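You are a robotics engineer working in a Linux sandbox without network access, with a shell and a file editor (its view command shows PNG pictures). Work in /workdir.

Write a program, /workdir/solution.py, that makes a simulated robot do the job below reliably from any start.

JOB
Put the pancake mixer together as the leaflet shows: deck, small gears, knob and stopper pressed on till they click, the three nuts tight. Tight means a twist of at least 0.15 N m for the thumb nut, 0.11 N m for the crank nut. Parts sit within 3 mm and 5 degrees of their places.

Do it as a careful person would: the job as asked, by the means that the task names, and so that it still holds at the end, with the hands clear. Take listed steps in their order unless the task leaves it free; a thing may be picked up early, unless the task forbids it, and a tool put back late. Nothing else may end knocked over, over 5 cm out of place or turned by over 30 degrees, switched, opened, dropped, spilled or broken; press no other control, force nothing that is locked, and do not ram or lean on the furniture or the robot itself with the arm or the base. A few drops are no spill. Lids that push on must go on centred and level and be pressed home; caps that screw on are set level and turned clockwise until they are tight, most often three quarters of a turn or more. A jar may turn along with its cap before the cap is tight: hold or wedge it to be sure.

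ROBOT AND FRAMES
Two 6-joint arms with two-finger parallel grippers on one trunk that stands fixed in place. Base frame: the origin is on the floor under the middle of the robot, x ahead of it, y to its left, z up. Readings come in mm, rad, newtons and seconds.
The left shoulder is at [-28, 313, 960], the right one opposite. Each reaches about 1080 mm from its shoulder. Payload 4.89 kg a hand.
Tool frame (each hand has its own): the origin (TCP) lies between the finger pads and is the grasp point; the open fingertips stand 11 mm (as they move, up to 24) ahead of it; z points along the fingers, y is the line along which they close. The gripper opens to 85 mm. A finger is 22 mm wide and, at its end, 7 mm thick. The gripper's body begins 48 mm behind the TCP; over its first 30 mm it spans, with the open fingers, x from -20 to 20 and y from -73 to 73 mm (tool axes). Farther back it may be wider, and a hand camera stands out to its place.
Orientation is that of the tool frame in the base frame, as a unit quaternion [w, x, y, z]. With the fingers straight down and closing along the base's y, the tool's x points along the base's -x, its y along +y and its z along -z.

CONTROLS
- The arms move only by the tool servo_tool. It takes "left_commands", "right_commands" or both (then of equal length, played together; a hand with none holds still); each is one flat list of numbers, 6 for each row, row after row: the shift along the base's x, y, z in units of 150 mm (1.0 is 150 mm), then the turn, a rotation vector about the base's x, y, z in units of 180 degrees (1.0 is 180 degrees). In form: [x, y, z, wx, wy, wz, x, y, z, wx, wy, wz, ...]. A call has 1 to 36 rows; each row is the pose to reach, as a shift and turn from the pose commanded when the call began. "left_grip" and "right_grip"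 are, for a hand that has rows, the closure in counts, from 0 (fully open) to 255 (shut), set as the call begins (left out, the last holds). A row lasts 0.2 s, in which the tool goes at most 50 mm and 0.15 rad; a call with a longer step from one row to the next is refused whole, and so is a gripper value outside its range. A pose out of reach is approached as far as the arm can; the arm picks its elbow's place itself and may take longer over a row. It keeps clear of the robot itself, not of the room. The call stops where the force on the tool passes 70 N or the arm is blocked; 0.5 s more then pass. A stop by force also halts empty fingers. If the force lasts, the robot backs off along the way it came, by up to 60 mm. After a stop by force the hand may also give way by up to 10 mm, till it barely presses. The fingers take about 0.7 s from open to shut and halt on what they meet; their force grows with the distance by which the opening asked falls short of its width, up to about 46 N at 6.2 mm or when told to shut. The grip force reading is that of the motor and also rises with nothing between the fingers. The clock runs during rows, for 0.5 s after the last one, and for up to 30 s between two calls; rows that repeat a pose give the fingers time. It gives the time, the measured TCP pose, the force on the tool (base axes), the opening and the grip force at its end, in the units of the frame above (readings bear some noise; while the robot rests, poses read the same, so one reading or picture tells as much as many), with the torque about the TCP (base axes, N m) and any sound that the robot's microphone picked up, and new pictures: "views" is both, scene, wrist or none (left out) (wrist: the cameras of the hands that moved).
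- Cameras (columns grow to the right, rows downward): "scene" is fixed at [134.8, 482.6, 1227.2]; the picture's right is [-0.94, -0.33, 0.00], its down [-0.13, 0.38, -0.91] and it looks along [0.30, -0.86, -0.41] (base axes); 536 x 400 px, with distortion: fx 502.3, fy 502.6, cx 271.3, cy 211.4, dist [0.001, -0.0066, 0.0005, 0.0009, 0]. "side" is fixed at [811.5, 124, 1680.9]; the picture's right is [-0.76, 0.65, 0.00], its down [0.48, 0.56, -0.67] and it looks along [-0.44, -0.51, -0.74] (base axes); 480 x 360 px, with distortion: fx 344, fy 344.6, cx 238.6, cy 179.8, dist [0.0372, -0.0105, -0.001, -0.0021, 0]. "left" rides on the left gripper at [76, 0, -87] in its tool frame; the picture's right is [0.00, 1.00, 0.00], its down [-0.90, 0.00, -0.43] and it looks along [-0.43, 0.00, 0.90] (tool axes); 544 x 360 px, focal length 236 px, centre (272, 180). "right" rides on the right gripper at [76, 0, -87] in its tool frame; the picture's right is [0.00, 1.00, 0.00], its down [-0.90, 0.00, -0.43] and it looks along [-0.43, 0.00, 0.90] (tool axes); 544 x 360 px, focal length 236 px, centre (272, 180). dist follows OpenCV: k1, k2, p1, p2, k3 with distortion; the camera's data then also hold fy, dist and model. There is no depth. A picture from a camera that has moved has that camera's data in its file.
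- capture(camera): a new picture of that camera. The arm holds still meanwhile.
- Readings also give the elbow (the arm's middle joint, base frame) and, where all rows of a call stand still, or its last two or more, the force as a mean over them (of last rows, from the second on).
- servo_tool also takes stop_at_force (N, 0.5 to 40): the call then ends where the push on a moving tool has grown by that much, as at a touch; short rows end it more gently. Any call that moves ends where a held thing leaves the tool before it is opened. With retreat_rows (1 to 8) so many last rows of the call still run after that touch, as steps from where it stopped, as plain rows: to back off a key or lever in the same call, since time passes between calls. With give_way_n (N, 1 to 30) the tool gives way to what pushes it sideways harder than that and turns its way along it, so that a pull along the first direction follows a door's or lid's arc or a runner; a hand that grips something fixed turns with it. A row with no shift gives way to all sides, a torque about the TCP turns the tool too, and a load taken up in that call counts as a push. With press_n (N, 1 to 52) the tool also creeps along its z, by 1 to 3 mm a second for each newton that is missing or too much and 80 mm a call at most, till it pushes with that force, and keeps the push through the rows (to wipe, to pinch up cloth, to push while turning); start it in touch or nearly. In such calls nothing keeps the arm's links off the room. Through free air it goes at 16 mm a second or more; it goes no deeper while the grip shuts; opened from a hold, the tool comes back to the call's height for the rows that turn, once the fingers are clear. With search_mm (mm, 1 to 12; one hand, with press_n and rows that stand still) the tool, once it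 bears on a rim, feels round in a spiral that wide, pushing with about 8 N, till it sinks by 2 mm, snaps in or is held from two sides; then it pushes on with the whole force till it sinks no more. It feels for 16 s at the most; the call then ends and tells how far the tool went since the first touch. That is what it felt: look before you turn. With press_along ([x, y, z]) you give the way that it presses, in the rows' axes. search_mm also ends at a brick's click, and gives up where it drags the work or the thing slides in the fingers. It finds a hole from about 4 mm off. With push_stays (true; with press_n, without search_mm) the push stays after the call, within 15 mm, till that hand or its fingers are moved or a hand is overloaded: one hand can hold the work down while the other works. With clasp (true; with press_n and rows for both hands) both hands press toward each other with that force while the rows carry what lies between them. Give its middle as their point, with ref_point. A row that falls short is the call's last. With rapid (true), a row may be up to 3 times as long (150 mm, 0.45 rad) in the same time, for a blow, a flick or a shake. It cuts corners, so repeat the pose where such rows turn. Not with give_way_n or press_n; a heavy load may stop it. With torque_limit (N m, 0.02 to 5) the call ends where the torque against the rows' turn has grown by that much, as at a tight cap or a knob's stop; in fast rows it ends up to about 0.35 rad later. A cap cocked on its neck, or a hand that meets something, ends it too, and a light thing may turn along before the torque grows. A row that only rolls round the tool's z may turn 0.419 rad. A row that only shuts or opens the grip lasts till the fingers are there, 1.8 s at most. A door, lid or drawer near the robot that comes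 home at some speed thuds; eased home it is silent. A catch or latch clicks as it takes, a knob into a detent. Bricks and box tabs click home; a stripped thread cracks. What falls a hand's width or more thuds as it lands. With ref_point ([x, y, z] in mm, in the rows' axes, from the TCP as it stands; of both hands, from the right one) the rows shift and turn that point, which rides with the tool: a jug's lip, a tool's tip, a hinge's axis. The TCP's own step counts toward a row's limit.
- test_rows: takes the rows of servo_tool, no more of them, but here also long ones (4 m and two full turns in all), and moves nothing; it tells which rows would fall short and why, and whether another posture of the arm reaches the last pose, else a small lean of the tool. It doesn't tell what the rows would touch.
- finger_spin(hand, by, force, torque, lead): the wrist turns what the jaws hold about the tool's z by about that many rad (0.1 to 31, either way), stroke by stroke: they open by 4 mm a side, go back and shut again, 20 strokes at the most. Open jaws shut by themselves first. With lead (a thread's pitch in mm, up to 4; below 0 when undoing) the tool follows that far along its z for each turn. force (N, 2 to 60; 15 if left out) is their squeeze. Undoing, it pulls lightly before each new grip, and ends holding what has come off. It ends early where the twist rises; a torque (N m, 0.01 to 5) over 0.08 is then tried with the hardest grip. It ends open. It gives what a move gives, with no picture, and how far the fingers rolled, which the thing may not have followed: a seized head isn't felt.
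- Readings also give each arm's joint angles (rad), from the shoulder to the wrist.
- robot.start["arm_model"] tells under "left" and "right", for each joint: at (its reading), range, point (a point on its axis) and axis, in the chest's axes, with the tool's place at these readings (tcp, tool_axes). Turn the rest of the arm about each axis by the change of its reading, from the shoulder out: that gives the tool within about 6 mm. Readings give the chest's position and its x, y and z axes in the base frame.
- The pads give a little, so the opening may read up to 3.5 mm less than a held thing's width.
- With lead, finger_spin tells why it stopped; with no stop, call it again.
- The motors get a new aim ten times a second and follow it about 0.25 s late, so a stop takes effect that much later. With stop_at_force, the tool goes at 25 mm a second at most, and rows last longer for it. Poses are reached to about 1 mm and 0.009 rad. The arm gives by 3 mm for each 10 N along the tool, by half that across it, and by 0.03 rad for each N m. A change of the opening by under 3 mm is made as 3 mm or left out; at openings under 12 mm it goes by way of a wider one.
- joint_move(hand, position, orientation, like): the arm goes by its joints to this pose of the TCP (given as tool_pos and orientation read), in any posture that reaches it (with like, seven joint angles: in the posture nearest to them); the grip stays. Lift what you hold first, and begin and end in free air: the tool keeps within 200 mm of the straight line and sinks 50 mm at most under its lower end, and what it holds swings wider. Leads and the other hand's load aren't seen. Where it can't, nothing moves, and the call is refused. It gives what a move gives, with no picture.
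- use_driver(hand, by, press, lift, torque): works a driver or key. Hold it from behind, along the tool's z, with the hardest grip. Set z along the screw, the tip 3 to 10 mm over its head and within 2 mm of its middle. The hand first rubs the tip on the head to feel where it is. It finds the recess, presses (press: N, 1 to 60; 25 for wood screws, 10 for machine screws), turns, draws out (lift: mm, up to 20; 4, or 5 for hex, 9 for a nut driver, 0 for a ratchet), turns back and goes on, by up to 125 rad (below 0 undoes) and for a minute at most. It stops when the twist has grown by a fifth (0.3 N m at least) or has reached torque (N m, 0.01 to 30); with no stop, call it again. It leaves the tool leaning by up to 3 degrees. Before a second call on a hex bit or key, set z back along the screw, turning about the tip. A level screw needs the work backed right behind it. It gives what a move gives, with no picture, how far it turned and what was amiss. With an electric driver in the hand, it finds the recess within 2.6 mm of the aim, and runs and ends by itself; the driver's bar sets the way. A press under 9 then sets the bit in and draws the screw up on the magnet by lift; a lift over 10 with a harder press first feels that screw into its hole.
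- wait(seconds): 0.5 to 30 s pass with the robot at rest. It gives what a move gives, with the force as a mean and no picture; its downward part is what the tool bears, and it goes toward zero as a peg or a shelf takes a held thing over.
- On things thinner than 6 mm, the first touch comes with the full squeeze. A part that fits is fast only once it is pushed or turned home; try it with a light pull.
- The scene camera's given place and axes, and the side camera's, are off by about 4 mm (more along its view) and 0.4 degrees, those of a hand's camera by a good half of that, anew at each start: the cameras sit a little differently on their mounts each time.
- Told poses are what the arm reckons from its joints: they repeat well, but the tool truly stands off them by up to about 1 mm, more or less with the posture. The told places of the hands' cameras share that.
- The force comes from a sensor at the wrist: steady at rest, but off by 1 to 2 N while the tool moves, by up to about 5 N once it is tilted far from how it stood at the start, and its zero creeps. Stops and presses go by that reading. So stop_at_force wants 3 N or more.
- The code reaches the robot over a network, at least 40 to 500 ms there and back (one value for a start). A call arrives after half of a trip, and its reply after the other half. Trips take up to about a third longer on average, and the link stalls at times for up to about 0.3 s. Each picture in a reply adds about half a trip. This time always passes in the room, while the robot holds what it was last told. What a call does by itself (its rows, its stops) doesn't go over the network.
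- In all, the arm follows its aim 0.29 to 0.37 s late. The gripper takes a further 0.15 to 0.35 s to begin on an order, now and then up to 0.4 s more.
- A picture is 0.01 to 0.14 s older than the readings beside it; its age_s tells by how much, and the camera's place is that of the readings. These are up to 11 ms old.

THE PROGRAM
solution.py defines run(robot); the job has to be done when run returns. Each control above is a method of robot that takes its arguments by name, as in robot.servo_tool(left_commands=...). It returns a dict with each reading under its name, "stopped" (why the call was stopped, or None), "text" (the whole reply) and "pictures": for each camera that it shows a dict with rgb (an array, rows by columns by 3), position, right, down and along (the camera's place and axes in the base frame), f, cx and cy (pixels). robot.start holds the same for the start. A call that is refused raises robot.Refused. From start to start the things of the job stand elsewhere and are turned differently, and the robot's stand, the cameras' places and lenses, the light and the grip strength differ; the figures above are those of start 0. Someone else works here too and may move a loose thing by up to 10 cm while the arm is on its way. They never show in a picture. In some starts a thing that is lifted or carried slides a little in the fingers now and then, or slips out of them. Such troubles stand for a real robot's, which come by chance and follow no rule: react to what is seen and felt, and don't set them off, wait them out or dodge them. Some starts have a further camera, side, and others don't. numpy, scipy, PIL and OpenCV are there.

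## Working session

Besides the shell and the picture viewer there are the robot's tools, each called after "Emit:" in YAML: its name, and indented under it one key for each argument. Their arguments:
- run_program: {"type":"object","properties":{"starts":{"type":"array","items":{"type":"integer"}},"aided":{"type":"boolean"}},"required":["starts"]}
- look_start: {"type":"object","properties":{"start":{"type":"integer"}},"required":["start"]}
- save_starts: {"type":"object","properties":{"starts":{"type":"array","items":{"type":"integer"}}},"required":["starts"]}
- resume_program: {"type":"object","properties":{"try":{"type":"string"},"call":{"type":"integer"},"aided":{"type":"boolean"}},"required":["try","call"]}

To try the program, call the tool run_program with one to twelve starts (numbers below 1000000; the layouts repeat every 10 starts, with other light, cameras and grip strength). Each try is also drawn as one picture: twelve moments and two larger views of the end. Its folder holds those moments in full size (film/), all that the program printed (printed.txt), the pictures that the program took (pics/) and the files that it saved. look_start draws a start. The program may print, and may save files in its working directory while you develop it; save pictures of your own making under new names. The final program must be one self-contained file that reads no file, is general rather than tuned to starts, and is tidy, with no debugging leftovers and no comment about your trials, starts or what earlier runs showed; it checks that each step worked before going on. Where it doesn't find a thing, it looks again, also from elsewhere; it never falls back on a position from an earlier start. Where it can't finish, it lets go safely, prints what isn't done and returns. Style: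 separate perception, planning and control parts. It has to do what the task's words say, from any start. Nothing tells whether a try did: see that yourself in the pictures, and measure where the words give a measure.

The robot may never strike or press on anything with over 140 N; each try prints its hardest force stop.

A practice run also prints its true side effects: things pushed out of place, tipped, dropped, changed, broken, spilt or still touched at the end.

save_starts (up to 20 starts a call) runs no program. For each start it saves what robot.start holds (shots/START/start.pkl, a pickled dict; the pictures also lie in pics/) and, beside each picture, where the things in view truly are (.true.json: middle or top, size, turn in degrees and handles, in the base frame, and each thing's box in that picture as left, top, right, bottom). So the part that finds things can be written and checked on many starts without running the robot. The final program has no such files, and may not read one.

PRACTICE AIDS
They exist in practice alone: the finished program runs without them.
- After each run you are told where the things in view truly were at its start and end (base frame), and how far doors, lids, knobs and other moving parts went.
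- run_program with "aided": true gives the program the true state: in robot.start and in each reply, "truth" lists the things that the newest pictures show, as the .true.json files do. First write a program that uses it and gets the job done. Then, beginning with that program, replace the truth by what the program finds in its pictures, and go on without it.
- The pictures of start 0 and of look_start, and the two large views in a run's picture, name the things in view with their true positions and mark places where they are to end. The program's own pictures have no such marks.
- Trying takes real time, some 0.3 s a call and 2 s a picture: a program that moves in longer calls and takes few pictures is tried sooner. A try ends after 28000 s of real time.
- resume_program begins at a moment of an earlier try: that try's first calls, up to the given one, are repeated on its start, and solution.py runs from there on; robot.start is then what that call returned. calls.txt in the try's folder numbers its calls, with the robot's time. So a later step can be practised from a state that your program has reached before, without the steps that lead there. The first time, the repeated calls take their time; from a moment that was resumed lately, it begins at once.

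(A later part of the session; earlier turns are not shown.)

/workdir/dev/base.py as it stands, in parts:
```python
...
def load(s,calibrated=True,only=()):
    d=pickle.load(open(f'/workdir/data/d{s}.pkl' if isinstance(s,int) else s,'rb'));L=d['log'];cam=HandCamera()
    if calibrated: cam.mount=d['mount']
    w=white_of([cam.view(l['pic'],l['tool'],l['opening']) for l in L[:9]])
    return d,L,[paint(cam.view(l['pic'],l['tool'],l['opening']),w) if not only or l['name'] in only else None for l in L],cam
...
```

```bash
cd /workdir && cat src/64_hand.py; sed -n 60,110p runs/028_start122/calls.txt | cut -c1-200; cat runs/028_start122/printed.txt | head -5; cat dev/trace.py | head -80
```

```text
# ======================================================================================
# Control: handling the parts
# ======================================================================================

TOUCH, RESISTING = 5.0, 0.12
STROKE, PITCH = 5.6, 1.0


def peck_offsets(spacing, reach):
    """Places on a honeycomb around the origin, nearest first."""
    cells = grid(np.arange(-4, 5), np.arange(-4, 5)) @ np.array([(1, 0, 0), (0.5, 0.866, 0)]) * spacing
    radii = np.linalg.norm(cells, axis=1).round(2)
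    return [cells[i] for i in np.lexsort((np.arctan2(cells[:, 1], cells[:, 0]), radii)) if radii[i] <= reach]


class Hand:
    """Takes, carries, lowers, presses and turns parts. `dropped` tells where a part of a kind last left the fingers."""

    def __init__(self, lookout):
        self.lookout, self.arm, self.scene = lookout, lookout.arm, lookout.scene
        self.load, self.taken_from, self.dropped = None, None, {}

    @property
    def thing(self):
        return self.load.at(self.arm.tool)

    def back_off(self):
        """Draws the fingers back, and lifts them till they are clear of everything however far they open."""
        tool = self.arm.tool @ pose((0, 0, -APPROACH))
        self.arm.move(tool)
        for lift in range(0, 100, 10):
            if self.lookout.planner.room(shifted(tool, lift * EZ), np.linspace(0, OPEN, 5)) > 8:
                break
        if lift:
            self.arm.move(shifted(tool, lift * EZ))

    def close_on(self, thing, transfer):
        """Closes the fingers on a part."""
        arm, load = self.arm, transfer.load
        tool = thing.pose @ inverse(load.held)
        self.lookout.travel(tool @ pose((0, 0, -APPROACH)), grip=transfer.opening)
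        if not self.lookout.is_still_there(thing):
            raise Trouble(f"the {thing.kind.name} is no longer where it was seen")
        blocked = arm.feel(tool @ pose((0, 0, -6)), 6, pace=5) or arm.feel(tool, 6, pace=2)
        arrived = np.linalg.norm((arm.tool - tool)[:3, 3]) < (2.5 if blocked else 4)
        if arrived:
            arm.grip(0)
            if abs(arm.opening - load.band.width) < 4.5:
                return
            arm.grip(transfer.opening)
        self.scene.failed_grasps.append(tool)
        self.back_off()
        raise Trouble(f"the fingers did not {'get hold of' if arrived else 'reach'} the {thing.kind.name}")

    def take(self, thing, transfer):
        """Makes a part the hand's load; it is not lifted yet."""
        self.close_on(thing, transfer)
        transfer.load.centre_on(inverse(self.arm.tool) @ thing.pose)
        self.lookout.look_in_hand(transfer.load)
        self.load, self.taken_from = transfer.load, thing.pose
        self.scene.things.remove(thing)

    def swing(self, handle, transfer, pivot, by):
        """Takes a handle round an upright axis."""
        self.close_on(handle, transfer)
        origin, shares = self.arm.tool, np.linspace(0, 1, int(abs(by) / 0.1) + 3)[1:]
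        tools = [twisted(origin, pivot, np.r_[0, 0, 0, share * by * EZ]) for share in shares]
        self.arm.servo(rows_from(origin, tools), stop_at_force=8)
        self.arm.grip(transfer.opening)
        self.back_off()

    def check_hold(self):
        if self.arm.opening < self.load.band.width - 5:
            kind = self.load.kind
            self.dropped[kind], self.load = self.thing, None
            raise Trouble(f"the {kind.name} has slipped out of the fingers")

    def carry(self, placed):
        """Brings the part to a pose."""
        try:
            if np.linalg.norm((self.thing.pose - self.taken_from)[:3, 3]) < 5:
                self.arm.move(shifted(self.arm.tool, LIFT * EZ))
            self.lookout.travel(placed @ inverse(self.load.held), self.load)
        finally:
            self.check_hold()

    def sink(self, placed):
        """Brings the part down to a pose, slowly and straight."""
        met = self.arm.feel(placed @ inverse(self.load.held), TOUCH + 1, pace=5)
        self.check_hold()
        if met:
            raise Trouble(f"the {self.load.kind.name} met something on its way down")

    def follow_slide(self, view):
        """Puts the part's pose in the hand right if the view shows that it has slid; returns by how much."""
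        load, held = self.load, slid_pose(self.load, view)
        skin = load.kind.shape.skin
        slide = np.linalg.norm(apply(held, skin) - apply(load.held, skin), axis=1).mean()
        if slide < 1.4:
            return 0.0
        load.held = held
        return slide

    def let_go(self, fitted=False):
        """Opens the fingers and draws them back; returns the part, which is in the scene again."""
        thing, width = self.thing, self.load.band.width
        thing.fitted, self.load = fitted, None
        self.scene.things.append(thing)
        self.arm.grip(width + 9)
        self.back_off()
        return thing

    def put_down(self, placed):
        self.carry(shifted(placed, LIFT * EZ))
        self.follow_slide(self.lookout.look())
        tool = placed @ inverse(self.load.held)
        self.arm.move(shifted(tool, LIFT * EZ))
        if not self.arm.feel(shifted(tool, 6 * EZ), TOUCH, pace=5):
            self.arm.feel(shifted(tool, -10 * EZ), TOUCH, pace=1.5)
        self.check_hold()
        return self.let_go()

    def put_back(self):
        """Frees the hand: the part goes back to where it was taken from, or else straight down."""
        for _ in range(3):
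            with contextlib.suppress(Trouble):
                if self.load:
                    self.arm.move(shifted(self.arm.tool, 25 * EZ))
                    self.follow_slide(self.lookout.look())
                    self.put_down(self.taken_from)
        if self.load:
            self.arm.feel(shifted(self.arm.tool, (TABLE - self.arm.tool[2, 3]) * EZ), TOUCH)
            self.let_go()

    def height_over(self, placed):
        return (self.thing.pose - placed)[:3, 3] @ placed[:3, 2]

    def press(self, forces, enough):
        """Presses down with each force in turn till that is enough, and then takes the load off."""
        for force in forces:
            if not enough():
                self.arm.stay(5, press_n=force)
        self.arm.ease()

    def lower_into(self, placed, step):
        """Lowers the part and presses it in. Where it misses its hole or peg, places all around are tried."""
        arm, up = self.arm, placed[:3, 2]
        above, square = self.height_over(placed), angle(self.load.held[:3, 2], -EZ) < rad(10)

        def is_caught():
            return self.height_over(placed) < step.caught

        def is_home():
            return arm.clicked() if step.clicks else self.height_over(placed) < 1.5

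        for offset in peck_offsets(0.8, 2.5):
            aim = shifted(placed, offset) @ inverse(self.load.held)
            if offset.any():
                arm.move(shifted(arm.tool, (above - self.height_over(placed)) * up))
            arm.move(shifted(aim, above * up))
            met = (above > 20 and arm.feel(shifted(aim, 14 * up), TOUCH, pace=4)
                   or arm.feel(shifted(aim, -7 * up), TOUCH, pace=1.5))
            if square and not is_caught():
                self.press([7], is_caught)
            self.check_hold()
            if not met and self.height_over(placed) < -5:
                break
            above = self.height_over(placed) + 2.5
            if is_caught():
                if square and step.forces:
                    self.press(step.forces, is_home)
                return
        arm.move(shifted(arm.tool, (step.entry + 10 - self.height_over(placed)) * up))
        raise Trouble(f"the {step.kind.name} did not find its seat")

    def push(self, tool, forces):
        """Presses on a part with the shut fingertips, till it clicks or the forces are through."""
        self.lookout.travel(tool @ pose((0, 0, -25)), grip=0)
        if self.arm.feel(tool @ pose((0, 0, 8)), TOUCH):
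            self.press(forces, self.arm.clicked)
        self.back_off()

    def regrip(self, height):
        """Lets go of the nut, rolls the hand back at the height and grips again; returns the twist read in between."""
        arm = self.arm
        arm.grip(self.load.band.width + 9)
        arm.roll(-STROKE / 2 - arm.kinematics.roll(arm.tool), (height - arm.tool[2, 3]) * EZ)
        idle = arm.twist
        arm.servo(3 * rows_from(arm.tool, [shifted(arm.tool, (height - arm.tool[2, 3]) * EZ)]))
        idle = (idle + 2 * arm.twist) / 3
        arm.grip(0)
        self.check_hold()
        return idle

    def stroke(self, pace, idle):
        """Turns the nut on by one stroke, bearing down on it a little; returns whether it began to resist.

        The mean of the forces at two opposite rolls tells how far the hand is off the nut's axis.
        """
        arm, first = self.arm, self.arm.force
        if arm.roll(np.pi, -2 * PITCH * EZ, pace, torque_limit=RESISTING) or arm.twist - idle > RESISTING:
            return True
        aside = COMPLIANCE * (first + arm.force) / 2 * (1, 1, 0)
        return bool(arm.roll(STROKE - np.pi, aside - 0.4 * PITCH * EZ, pace, torque_limit=RESISTING))

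    def tighten(self, twist, idle):
        """Turns the nut by small steps; returns whether it has stood the twist, as a mean of two readings.

        The hand bears down harder and harder, and towards the mixer's middle, to keep the mixer from turning along.
        """
        arm, twists = self.arm, [0.0, 0.0]
        inward = (self.lookout.base().pose - arm.tool)[:3, 3] * (1, 1, 0) / 70
        for force in (12, 12, 15, 15, 20, 20, 25, 25):
            if np.mean(sorted(twists)[-2:]) < twist:
                arm.roll(0.11 if max(twists) < 0.1 else 0.06, 0.12 * inward, pace=0.06, press_n=force)
                twists.append(arm.twist - idle)
        arm.ease()
        return np.mean(sorted(twists)[-2:]) >= 0.85 * twist

    def screw(self, placed, step):
        """Runs the nut down its thread, the last turns slowly, and tightens it; returns whether it is tight."""
        left = max(self.height_over(placed), 0)
        lowest = self.arm.tool[2, 3] - left
        for _ in range(13):
            resists = self.stroke(0.4 if left > 1.6 else 0.15, self.regrip(lowest + left))
            left = max(left - PITCH * (self.arm.kinematics.roll(self.arm.tool) + STROKE / 2) / (2 * np.pi), 0)
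            if resists and self.tighten(step.twist, self.regrip(lowest + left)):
                return True
        return False
60 169.0 s servo_tool
61 170.2 s servo_tool
62 174.2 s servo_tool
63 175.4 s servo_tool
64 181.2 s servo_tool
65 182.4 s servo_tool
66 185.5 s servo_tool
67 187.3 s servo_tool
68 189.1 s servo_tool
69 190.3 s servo_tool
70 191.9 s servo_tool
71 196.9 s servo_tool
72 200.6 s servo_tool
73 201.9 s servo_tool
74 206.0 s servo_tool
75 207.2 s servo_tool
76 212.8 s servo_tool
77 214.0 s servo_tool
78 220.4 s servo_tool
79 221.6 s servo_tool
80 224.5 s servo_tool
81 225.7 s servo_tool
82 231.1 s servo_tool
83 232.3 s servo_tool
84 236.8 s servo_tool
85 238.0 s servo_tool
86 243.1 s servo_tool
87 244.3 s servo_tool
88 248.4 s servo_tool
89 249.6 s servo_tool
90 255.2 s servo_tool
91 256.5 s servo_tool
92 262.8 s servo_tool
93 264.0 s servo_tool
94 267.0 s servo_tool
95 268.2 s servo_tool
96 273.6 s servo_tool
97 274.8 s servo_tool
98 279.4 s servo_tool
99 280.5 s servo_tool
100 285.4 s servo_tool
101 286.6 s servo_tool
102 290.7 s servo_tool
103 292.0 s servo_tool
104 297.6 s servo_tool
105 298.8 s servo_tool
106 305.1 s servo_tool
107 306.4 s servo_tool
108 309.3 s servo_tool
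109 310.4 s servo_tool
110 315.8 s servo_tool
Trying again: the deck has slipped out of the fingers.
Trying again: the mixer was not found.
Trying again: the mixer was not found.
Trying again: the mixer was not found.
Trying again: the mixer was not found.


import pickle,time,sys,traceback
np.set_printoptions(precision=1,suppress=True,linewidth=220)
TN={'bowl':'mixer bowl','deck':'gear deck','stopper':'filler stopper','beater':'wire beater','large gear':'large gear wheel','cover':'gear cover','knob':'crank knob'}
LOG=[];JOB=[];NC=[0];TAG=['']
def say(*a): print('[%4.0f #%d]'%(JOB[0].arm.reading['time_s'],NC[0]),*a,flush=True)
def cmp(t):
    c=apply(t.pose,t.shape.middle);tr=[u for u in JOB[0].arm.reading.get('truth') or LAST[0] if u['name']==TN.get(t.kind.name,t.kind.name)]
    s='%s %s tilt %.1f yaw %.1f'%(t.kind.name,c,np.degrees(tilt_of(t.pose)),np.degrees(yaw_of(t.pose)))
    if tr: u=min(tr,key=lambda u:np.linalg.norm(c-u['centre']));s+=' | true %+.1f %+.1f %+.1f tilt %d yaw %d'%(*(u['centre']-c),u['tilt'],u['yaw'])
    return s
LAST=[[]]
def wrap_(cls,name,after=None,before=None):
    f=getattr(cls,name)
    def g(self,*a,**k):
        old=TAG[0]
        if cls is not Arm: TAG[0]=name if name not in('look','travel') else old
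        if before: before(self,*a,**k)
        try: r=f(self,*a,**k)
        finally: TAG[0]=old
        if after: after(self,r,*a,**k)
        return r
    setattr(cls,name,g)
def a_servo(self,r,rows,grip=None,**o):
    NC[0]+=1;R=self.reading;LAST[0]=R.get('truth') or LAST[0]
    hs=[l for l in R['text'].splitlines() if 'heard' in l]
    if r or hs or 'press_n' in o or 'torque_limit' in o or grip==0:
        say('   ',TAG[0],{k:v for k,v in o.items() if k!='right_grip'},self.tool[:3,3],'roll %.2f'%self.kinematics.roll(self.tool),'F',self.force,'tq %.3f'%self.twist,'op',self.opening,(r or '')[:38],' '.join(hs)[:60])
wrap_(Arm,'servo',a_servo)
def a_mi(self,r,tool):
    if np.hypot(*self.kinematics.solve(tool)[1][:,:2].T).min()<=300: NC[0]+=1
    if r: say('    barred',tool[:3,3],tool[:3,2])
wrap_(Arm,'meets_itself',a_mi)
def a_look(self,v):
    p=self.reading['pictures']['right'];j=JOB[0]
    LOG.append(dict(name=TAG[0],n=NC[0],png=cv2.imencode('.png',p['rgb'])[1],f=p['f'],cx=p['cx'],cy=p['cy'],tool=self.tool,opening=self.opening,mount=self.camera.mount,truth=self.reading.get('truth'),
      things=[(t.kind.name,t.pose.copy(),t.fitted) for t in j.scene.things],load=j.hand.load and (j.hand.load.kind.name,j.hand.load.held)))
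wrap_(Arm,'look',a_look)
wrap_(Lookout,'take_stock',lambda s,r:say('stock',[(t.kind.name,round(np.degrees(tilt_of(t.pose)))) for t in s.scene.things[3:] if t.kind is not CUP],'mount',s.arm.camera.mount[:3,3]-NOMINAL_MOUNT[:3,3]))
wrap_(Lookout,'inspect',lambda s,r,t:say('inspect',r,cmp(t),'merits',np.array(MER[-4:])*100),lambda s,t:MER.clear())
MER=[];_rec=recognise
def recognise(*a):
    r=_rec(*a);MER.append(max(r[1],-1));return r
wrap_(Lookout,'is_still_there',lambda s,r,t:r or say('NOT THERE',cmp(t)))
wrap_(Lookout,'find_on_seat',lambda s,r,t,v,n:say('on seat',r,cmp(t),'q %.2f'%edge_quality(t,v,[o for o in s.scene.assembly() if o is not t and o.kind is not BOWL]),'in deck',apply(inverse(s.base().pose),t.pose[:3,3]),'%.1f'%np.degrees(yaw_of(inverse(s.base().pose)@t.pose))))
B=[None]
def b_fa(s,*a,**k): B[0]=s.base().pose.copy()
wrap_(Lookout,'follow_assembly',lambda s,r,v,sc=(),*a,**k:(not r or np.abs((s.base().pose-B[0])[:2]*(40,40,0,1)).max()>.5 or len(v)==3) and say('  assembly',r,len(v),'moved',np.round((s.base().pose-B[0])[:2,3],1).tolist(),'%.1f'%np.degrees(turn_between(B[0],s.base().pose)[2]),'q %.2f'%edge_quality(s.mixer(),v[-1:],sc),cmp(s.base()).split('|')[-1]),b_fa)
wrap_(Hand,'take',None,lambda s,t,tr:say('take',t.kind.name,'band',t.kind.bands.index(tr.load.band),'pitch %.0f'%np.degrees(angle(tr.load.held[:3,2],-EZ)),'off %.0f depth %.1f'%(apply(tr.load.held,tr.load.pinched)[0],fingertip(tr.load.band.width)-apply(tr.load.held,tr.load.pinched)[2]),'open',tr.opening,'goal',tr.goal[:3,3],'tilt %.0f'%np.degrees(tilt_of(tr.goal))))
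P=[None]
wrap_(Hand,'follow_slide',lambda s,r,v:r>0 and say('  SLID %.1f'%r,cmp(s.thing)))
def b_li(s,placed,*a): P[0]=placed
wrap_(Hand,'lower_into',lambda s,r,placed,*a:say('  lowered',(s.thing.pose-placed)[:3,3]),b_li)
def a_feel(s,r,*a,**k):
    if TAG[0]=='lower_into' and r: say('      at',(JOB[0].hand.thing.pose-P[0])[:3,3])
wrap_(Arm,'feel',a_feel)
for n in('screw','push','put_down','press','regrip','carry','sink','stroke','tighten'): wrap_(Hand,n)
wrap_(Hand,'swing',None,lambda s,h,tr,p,by:say('swing',h.kind.name,'%.1f'%np.degrees(by)))
wrap_(Lookout,'find_crank',lambda s,r,v:say('crank',cmp(s.scene.of(CRANK,True)[0]),'in deck %.1f'%np.degrees(yaw_of(inverse(s.base().pose)@s.scene.of(CRANK,True)[0].pose))))
for n in('view_assembly','locate','calibrate'): wrap_(Lookout,n)
def tb(f):
    def g(self,*a,**k):
        try: return f(self,*a,**k)
        except Trouble: raise
        except Exception: traceback.print_exc(file=sys.stdout);raise
    return g
Job.do=tb(Job.do);Lookout.take_stock=tb(Lookout.take_stock)
wrap_(Job,'bring');wrap_(Job,'check',lambda s,r,st:st in s.begun and say('CHECK',st.kind.name,r))
import io,glob,os
KINDS=[BOARD,CUP,BOWL,*LARGEST_FIRST]
class Pk(pickle.Pickler):
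    def persistent_id(s,o):
        if isinstance(o,Kind): return ('k',KINDS.index(o))
        if isinstance(o,Step): return ('s',STEPS.index(o))
        if isinstance(o,Thing): return ('t',id(o),KINDS.index(o.kind),o.pose.tolist(),o.fitted)
class Un(pickle.Unpickler):
    seen={}
    def persistent_load(s,p):
        if p[0]=='k': return KINDS[p[1]]
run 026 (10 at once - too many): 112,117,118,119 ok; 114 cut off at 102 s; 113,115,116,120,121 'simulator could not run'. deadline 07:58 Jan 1
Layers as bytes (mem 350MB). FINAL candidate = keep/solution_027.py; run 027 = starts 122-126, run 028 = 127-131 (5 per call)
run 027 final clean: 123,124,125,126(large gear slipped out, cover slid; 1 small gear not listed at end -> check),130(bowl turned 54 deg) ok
```

```bash
cd /workdir && python3 - <<'E'
import glob,json,cv2,numpy as np
fs=sorted(glob.glob('runs/028_start122/pics/*_right.png'))
print(len(fs))
for i,f in enumerate(fs[28:46]):
    j=json.load(open(f[:-3]+'json'))
    print(i+28,f.split('/')[-1],{k:j[k] for k in j if k in('position','time_s','t')})
ims=[cv2.imread(f) for f in fs[31:40]]
for im,f in zip(ims,fs[31:40]): cv2.putText(im,f.split('/')[-1],(5,20),0,0.6,(0,255,255),2)
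cv2.imwrite('tmp/a.png',np.vstack([np.hstack(ims[i:i+3]) for i in (0,3,6)]))
E
sed -n 80,140p dev/trace.py; cat src/17_steps.py; cat src/28_recognise.py
```

```text
264
28 077_right.png {'position': [631.1, -75.5, 988.1]}
29 080_right.png {'position': [469.1, -162.2, 987.8]}
30 082_right.png {'position': [617.5, -293.6, 943.5]}
31 085_right.png {'position': [486.2, -153.4, 919.5]}
32 089_right.png {'position': [485.4, -154.0, 874.8]}
33 094_right.png {'position': [490.1, -598.3, 994.3]}
34 097_right.png {'position': [459.2, -440.0, 1030.3]}
35 099_right.png {'position': [604.0, -469.5, 1030.2]}
36 102_right.png {'position': [365.5, -375.7, 1025.5]}
37 104_right.png {'position': [540.1, -314.9, 1025.4]}
38 106_right.png {'position': [553.0, -635.7, 1024.9]}
39 109_right.png {'position': [376.1, -468.5, 1025.0]}
40 111_right.png {'position': [491.1, -597.4, 995.2]}
41 114_right.png {'position': [460.1, -439.8, 1030.3]}
42 116_right.png {'position': [604.6, -468.8, 1030.8]}
43 119_right.png {'position': [366.4, -374.0, 1024.9]}
44 121_right.png {'position': [540.8, -313.0, 1025.1]}
45 123_right.png {'position': [555.3, -635.2, 1025.4]}
        if p[0]=='k': return KINDS[p[1]]
        if p[0]=='s': return STEPS[p[1]]
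        return s.seen.setdefault(p[1],Thing(KINDS[p[2]],np.array(p[3]),p[4]))
STATES={}
def b_adv(j,step):
    f=io.BytesIO();Pk(f).dump(dict(scene=vars(j.scene),mount=j.arm.camera.mount,begun=j.begun,secured=list(j.secured),done=j.done,last=j.hand.dropped,nc=NC[0]))
    STATES[round(j.arm.reading['time_s'],1)]=f.getvalue();say('ADVANCE',step.kind.name,'(resume call %d)'%(NC[0]+1))
wrap_(Job,'advance',None,b_adv)
RESUME=None
def run(robot):
    old=None
    if RESUME:
        old=pickle.load(open('/workdir/runs/%s/state.pkl'%RESUME,'rb'));robot.start.setdefault('arm_model',old['start']['arm_model'])
    j=Job(robot);JOB.append(j)
    try:
        if old:
            t=min(old['states'],key=lambda t:abs(t-robot.start['time_s']));s=Un(io.BytesIO(old['states'][t])).load();print('resumed',t,robot.start['time_s'])
            vars(j.scene).update(s['scene']);j.arm.camera.mount=s['mount'];j.begun,j.secured,j.done,j.hand.dropped,NC[0]=s['begun'],set(s['secured']),s['done'],s['last'],s['nc']
            j.lookout.white=old['white'];j.lookout.backdrop=Backdrop.__new__(Backdrop);vars(j.lookout.backdrop).update(Un2(old['backdrop']))
            j.arm.park_left=lambda:j.scene.idle_arm;j.lookout.take_stock=lambda:None;do=j.do;j.do=lambda st:st in j.done or do(st)
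        j.run()
    except Exception: traceback.print_exc(file=sys.stdout)
    finally:
        start=old['start'] if old else {a:b for a,b in robot.start.items() if a!='pictures'}
        pickle.dump(dict(log=LOG,row=j.scene.row,leaflet=j.scene.leaflet,white=j.lookout.white,start=start),open('log.pkl','wb'))
        pickle.dump(dict(states=STATES,start=start,white=j.lookout.white,backdrop=Pk2(vars(j.lookout.backdrop))),open('state.pkl','wb'))
def Pk2(d): return {k:('sheet',vars(v)) if isinstance(v,Sheet) else ('v',v) for k,v in d.items()}
def Un2(d):
    o={}
    for k,(t,v) in d.items():
        if t=='sheet': s=Sheet.__new__(Sheet);vars(s).update(v);v=s
        o[k]=v
    return o


@dataclass(frozen=True, eq=False)
class Step:
    """One part's way into the mixer. Its seat is given in the frame of the thing that it goes on.

    It is lowered from `entry` above the seat, and has found its hole or peg once it is no higher than `caught`.
    Then it is pressed with the `forces` in turn, till it clicks if it `clicks`, or turned to the `twist` (N m).
    """
    kind: Kind
    on: Kind
    seat: np.ndarray
    entry: float
    caught: float
    forces: tuple = (8,)
    clicks: bool = False
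    twist: float = 0.0
    yaws: tuple = tuple(rad(np.arange(0, 360, 15)))


CRANK_BEARING = np.pi / 2
CRANK_UNDER_NUT = pose((0, 0, 51.3), turn(EY * rad(2)))
STEPS = (
    Step(DECK, BOWL, level((0, 0, 97.5)), 8, 5, (15, 30, 45), clicks=True),
    Step(STOPPER, DECK, level((0, -60, 5)), 7, 4.5, (15, 30, 45), clicks=True),
    *(Step(BEATER, DECK, level((x, 0, -75)), 87, 10, (8, 14)) for x in (42, -42)),
    *(Step(SMALL_GEAR, DECK, level((x, 0, 20.5)), 11, 6, (15, 30), clicks=True) for x in (42, -42)),
    Step(LARGE_GEAR, DECK, level((0, 0, 12.5)), 61, 4),
    Step(COVER, DECK, level((0, 0, 12.5)), 61, 4, yaws=(0, np.pi)),
    *(Step(THUMB_NUT, DECK, level((x, 0, 37.7)), 11, 8.2, (), twist=0.23) for x in (70, -70)),
    Step(CRANK, DECK, level((0, 0, 49.7), CRANK_BEARING), 24, 4, yaws=(0,)),
    Step(CRANK_NUT, DECK, level((0, 0, 63)), 11, 8.2, (), twist=0.19),
    Step(KNOB, CRANK, level((55, 0, 12)), 16, 11, (15, 30, 45), clicks=True),
)

# ======================================================================================
# Perception: finding the parts
# ======================================================================================

STANDING = rad(4)
BACKDROPS = {"dark": ("room",), "pale": ("room", "leaflet")}
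LOOK_ALIKES = {"red": ("red",), "green": (), "orange": ("orange", "tan"), "tan": ("orange", "cream"),
               "dark": ("dark", "pale", "red", "orange"),
               "pale": ("pale", "dark", "blue", "cream", "red", "orange", "tan", "green")}


def silhouette(lens, hulls, placed, size):
    mask = np.zeros(size, np.uint8)
    for hull in hulls:
        corners = np.clip(lens.project(apply(placed, hull)), -2000, 2000)
        cv2.fillConvexPoly(mask, cv2.convexHull(np.int32(np.round(8 * corners))), 1, shift=3)
    return mask


def covered_by(things, view, margin=2):
    """The pixels of a view that these things fill."""
    mask = np.zeros(view.free.shape, np.uint8)
    for thing in things:
        if view.depth(thing.place) > 30:
            mask |= silhouette(view, thing.shape.hulls, thing.pose, mask.shape)
    return cv2.dilate(mask, np.ones((2 * margin + 1,) * 2)).astype(np.float32)


def evidence(kind, view, known):
    """For each pixel: 1 where it has the kind's colour, -1 where it has not, 0 where that tells nothing."""
    layer = view.layers[kind.colour]
    rivals = [thing for thing in known if thing.kind is not BOARD and thing.kind.colour in LOOK_ALIKES[kind.colour]]
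    signed = 2 * layer - 1
    if kind.colour == "pale":
        boards = [thing for thing in known if thing.kind is BOARD]
        on_blue = cv2.erode(covered_by(boards, view, 0), np.ones((5, 5)))
        signed = np.minimum(signed, on_blue)
        if kind is CRANK_NUT:
            rims = covered_by(boards, view) - on_blue
            busy = cv2.morphologyEx(view.layers["edges"] * (1 - rims), cv2.MORPH_CLOSE, np.ones((7, 7)))
            signed = np.where(on_blue > 0, signed, np.minimum(2 * layer - 1, 1.2 * busy - 0.2))
    doubt = np.max([covered_by(rivals, view)] + [view.layers[name] for name in BACKDROPS.get(kind.colour, ())], axis=0)
    return np.minimum(signed, 1 - 1.2 * doubt) * view.free


def likely_places(kind, views, known, sheet, allowed, floors, count):
    """The places where the views agree best on the kind's colour."""
    layers = [np.maximum(evidence(kind, view, known), 0) for view in views]
    core, radius = kind.shape.core[2], kind.shape.core_radius
    heights = [floor - TABLE + h for floor in floors for h in ((core, 15) if core > 40 else (core,))]
    responses = []
    for height in heights:
        agreed = sheet.mean(views, layers, height) ** 2
        if kind is DECK:
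            responses.append(0.3 * sheet.disc_mean(agreed, radius) + sheet.circles(views, 87, height + 6, 4))
        else:
            responses.append(sheet.disc_mean(agreed, 0.7 * radius) - 0.5 * sheet.disc_mean(agreed, 2 * radius))
    response, levels = np.max(responses, 0) * allowed, np.argmax(responses, 0)
    cells, places = sheet.everywhere(), []
    while len(places) < count and response.max() > 0.04:
        row, column = np.unravel_index(response.argmax(), response.shape)
        places.append(sheet.points((column, row), heights[levels[row, column]]))
        response[np.linalg.norm(cells[..., :2] - places[-1][:2], axis=-1) < 1.3 * radius] = 0
    return places


class Window(Lens):
    """The evidence of one view around a place, on a scale that suits the part."""
    SIZE = 96

    def __init__(self, kind, view, place, known):
        scale = self.SIZE / (3 * kind.shape.core_radius + 36) * view.depth(place) / view.focal
        shift = self.SIZE / 2 - scale * view.project(place)
        super().__init__(view.camera, view.focal * scale, view.centre * scale + shift)
        self.evidence = cv2.warpAffine(evidence(kind, view, known), np.c_[scale * np.eye(2), shift], (self.SIZE,) * 2)

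    def outline(self, thing):
        return silhouette(self, thing.shape.tinted, thing.pose, self.evidence.shape)


def stances(kind):
    """The orientations from which a search for the part's pose begins."""
    period = kind.shape.period
    yaws = np.arange(0, period - 0.01, rad(15)) if period > 1 else [0.0]
    for lean in rad(kind.leans):
        count = max(1, int(round((36 if kind is BEATER else 20) * np.sin(lean))))
        for bearing, yaw in itertools.product(np.arange(count) * 2 * np.pi / count, yaws):
            yield turn(heading(bearing) * lean) @ turn(EZ * yaw)


def meeting_point(lenses, pixels, near):
    """Where the rays through one pixel of each lens meet."""
    system, pull = 0.01 * np.eye(3), 0.01 * near
    for lens, pixel in zip(lenses, pixels):
        across = np.eye(3) - np.outer(*[lens.rays(pixel)] * 2)
        system, pull = system + across, pull + across @ lens.eye
    return np.linalg.solve(system, pull)


def centroid(mask, otherwise):
    moments = cv2.moments(np.float32(mask))
    return np.array([moments["m10"], moments["m01"]]) / moments["m00"] if moments["m00"] > 3 else otherwise


def colour_match(thing, windows):
    """How well the thing's outline covers its colour: 1 at best, and less if that colour runs on around it."""
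    inside = around = area = 0.0
    for window in windows:
        mask = window.outline(thing)
        inside += np.sum(window.evidence * mask)
        around += np.sum(np.maximum(window.evidence, 0) * (cv2.dilate(mask, np.ones((13, 13))) - mask))
        area += mask.sum()
    return (inside - 0.7 * around) / max(area, 1)


def slide_onto_colour(thing, windows):
    """Shifts the thing, and turns it on the spot, for as long as its outline takes in more of its colour."""
    def score(placed):
        return sum(np.sum(window.evidence * window.outline(Thing(thing.kind, placed))) for window in windows)

    shape, placed = thing.shape, thing.pose
    best = score(placed)
    for size in (0.12, 0.05):
        for nudge in size * np.diag([shape.core_radius] * 3 + [1] * 3)[[0, 1, 2] + [5] * int(shape.period > 1)]:
            for twist in (nudge, -nudge):
                while (found := score(moved := twisted(placed, apply(placed, shape.core), twist))) > best + 1:
                    best, placed = found, moved
    return Thing(thing.kind, placed)


def outline_guesses(kind, windows, place, count):
    """The few poses, each turned differently, whose outlines suit the windows best."""
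    for _ in range(4):
        blobs = []
        for window in windows:
            disc = np.zeros(window.evidence.shape, np.float32)
            reach = 1.15 * kind.shape.core_radius * window.focal / window.depth(place)
            cv2.circle(disc, tuple(np.int32(np.round(window.project(place)))), int(reach), 1, -1)
            blobs.append(centroid(np.maximum(window.evidence, 0) * disc, window.project(place)))
        place = meeting_point(windows, blobs, place)
    guesses = []
    for rotation in stances(kind):
        thing = Thing(kind, pose(place - rotation @ kind.shape.core, rotation))
        errors = [blob - centroid(window.outline(thing), blob) for window, blob in zip(windows, blobs)]
        middle = meeting_point(windows, [window.project(place) + e for window, e in zip(windows, errors)], place)
        thing.pose = shifted(thing.pose, middle - place)
        guesses.append((sum(np.sum(window.evidence * window.outline(thing)) for window in windows), thing))
    ranked = [thing for _, thing in sorted(guesses, key=lambda guess: -guess[0])]
    upright = [thing for thing in ranked if tilt_of(thing.pose) < 0.01]
    return [slide_onto_colour(thing, windows) for thing in dict.fromkeys(upright[:2] + ranked[:count])]


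def levelled(thing, height):
    """The thing set upright, with its underside at the height."""
    rotation = swing(thing.pose[:3, 2], EZ) @ thing.pose[:3, :3]
    return Thing(thing.kind, pose(np.r_[(thing.place - rotation @ thing.shape.core)[:2], height], rotation))


def turned_over(thing):
    """The other pose that a part with two like faces may be said to have."""
    return thing.pose @ pose((0, 0, thing.shape.height), turn(EX * np.pi))


def laid_down(beater, known):
    """The beater resting on its collar and on the end of its cage, whose wires show too poorly to tell its tilt."""
    along, collar = unit(beater.pose[:3, 2] * (1, 1, 0)), apply(beater.pose, (0, 0, 90.5))
    ends = np.array([collar, collar - 82 * along]) * (1, 1, 0) + (TABLE + 4) * EZ
    on_board = np.any([board.distance(ends) < 0 for board in known if board.kind is BOARD], axis=0)
    ends[:, 2] = np.where(on_board, BOARD_TOP, TABLE) + (17.9, 12.8)
    rotation = swing(EZ, ends[0] - ends[1])
    return Thing(BEATER, pose(ends[0] - rotation @ (0, 0, 90.5), rotation))


def with_best_phase(thing, views, others, **how):
    """Refines a gear from several turns of its teeth, and any other part as it is."""
    turns = np.arange(3) * thing.shape.period / 3 if 0 < thing.shape.period < 1 else [0.0]
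    fits = [refine(Thing(thing.kind, thing.pose @ level((0, 0, 0), yaw)), views, others, **how) for yaw in turns]
    return max(fits, key=lambda fit: edge_quality(fit, views, others)) if len(fits) > 1 else fits[0]


def gap_below(thing, known):
    """How far the thing floats above whatever could carry it; negative if it is sunk into something."""
    skin = apply(thing.pose, thing.shape.skin)
    carriers = [other for other in known if other.kind is BOARD or other.fitted and other.kind is not BOWL]
    return min([skin[:, 2].min() - TABLE] + [other.distance(skin).min() for other in carriers])


def views_of(place, views, known, count):
    """The nearest views that show a place."""
    point = np.reshape(place, (1, 3))
    clear = [view for view in views if view.shows(point)[0] and view.depth(place) > 50
             and not any(other.hides(point, view.eye)[0] for other in known if other.kind is not BOARD)]
    return sorted(clear, key=lambda view: np.linalg.norm(view.eye - place) ** 2 / view.depth(place))[:count]


def recognise(kind, place, views, known, floors):
    """The best pose of such a part near the place, and a merit that is about 1 or more for a true find.

    A small part cannot rest at a slight tilt, so one that seems to is taken to stand upright.
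    """
    views = views_of(place, views, known, 4)
    if len(views) < 2:
        return None, -np.inf
    windows = [Window(kind, view, place, known) for view in views]
    others = [other for other in known if other.kind is not BOARD and other.distance(place) < 90]
    if kind is DECK:
        round_ones = [refine(Thing(kind, level(place - kind.shape.core, yaw)), views, reaches=(8, 5))
                      for yaw in (0, 2, 4)]
        start = max(round_ones, key=lambda thing: edge_quality(thing, views))
        turned = [Thing(kind, start.pose @ level((0, 0, 0), yaw)) for yaw in rad(np.arange(0, 360, 4))]
        guesses = sorted(turned, key=lambda thing: -edge_quality(thing, views[:2]))[:4]
    else:
        guesses = outline_guesses(kind, windows, place, 40 if kind.shape.radius < 20 else 12)
    fits = [with_best_phase(guess, views, others, reaches=(4, 3, 2)) for guess in guesses]
    merits = [edge_quality(fit, views, others) + colour_match(fit, windows) * 0.6
              - 0.03 * max(0, abs(gap_below(fit, known)) - 2.5) for fit in fits]
    for fit in [fits[index] for index in np.argsort(merits)[-3:]]:
        resting = [levelled(fit, floor) for floor in floors if tilt_of(fit.pose) < rad(12)]
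        resting += [laid_down(fit, known)] if kind is BEATER and abs(fit.pose[2, 2]) < 0.3 else []
        for guess in (guess for guess in resting if abs(guess.place[2] - fit.place[2]) < 4.5):
            fits.append(with_best_phase(guess, views, others, reaches=(3, 2), prior=UPRIGHT))
            merits.append(edge_quality(fits[-1], views, others) + colour_match(fits[-1], windows) * 0.6 + 0.1)
    best = fits[np.argmax(merits)]
    if kind is SMALL_GEAR and tilt_of(best.pose) > np.pi / 2:
        best.pose = turned_over(best)
    floor = min(floors, key=lambda height: abs(height - best.pose[2, 3]))
    if kind not in (DECK, COVER) and tilt_of(best.pose) < STANDING and abs(floor - best.pose[2, 3]) < 3.5:
        best = levelled(best, floor)
    return best, max(merits)


def is_missing(thing, views, known):
    """Whether views that would show the thing show hardly any of its colour there."""
    windows = [Window(thing.kind, view, thing.place, known) for view in views_of(thing.place, views, known, 3)]
    if not windows:
        return False
    mask = windows[-1].outline(thing)
    return np.sum(windows[-1].evidence * mask) / max(mask.sum(), 1) < -0.45


def riding_on(moved, carrier, things):
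    """The things as they stand when their carrier has moved."""
    return [Thing(thing.kind, moved.pose @ inverse(carrier.pose) @ thing.pose) for thing in things]


def slid_pose(load, view):
    """The load's pose in the tool frame. It is the known one unless another suits the view clearly better."""
    traced = Thing(replace(load.kind, shape=load.tracing), view.tool @ load.held)
    down = view.tool[:3, :3] @ (-view.tool[2, :3] * (1, 0, 1))
    prior = stiffness(view.tool[:3, :3], (1, 0.1, 2), (0.002, 0.1, 0.03))
    fits = [refine(Thing(traced.kind, shifted(traced.pose, by * down)), [view], (), (4, 3, 2), prior, load.pinched)
            for by in np.arange(0, load.slack + 6, 2.5)]
    best = max(fits, key=lambda fit: edge_quality(fit, [view]))
    has_slid = edge_quality(best, [view]) > 1.15 * edge_quality(traced, [view])
    return inverse(view.tool) @ best.pose if has_slid else load.held
```

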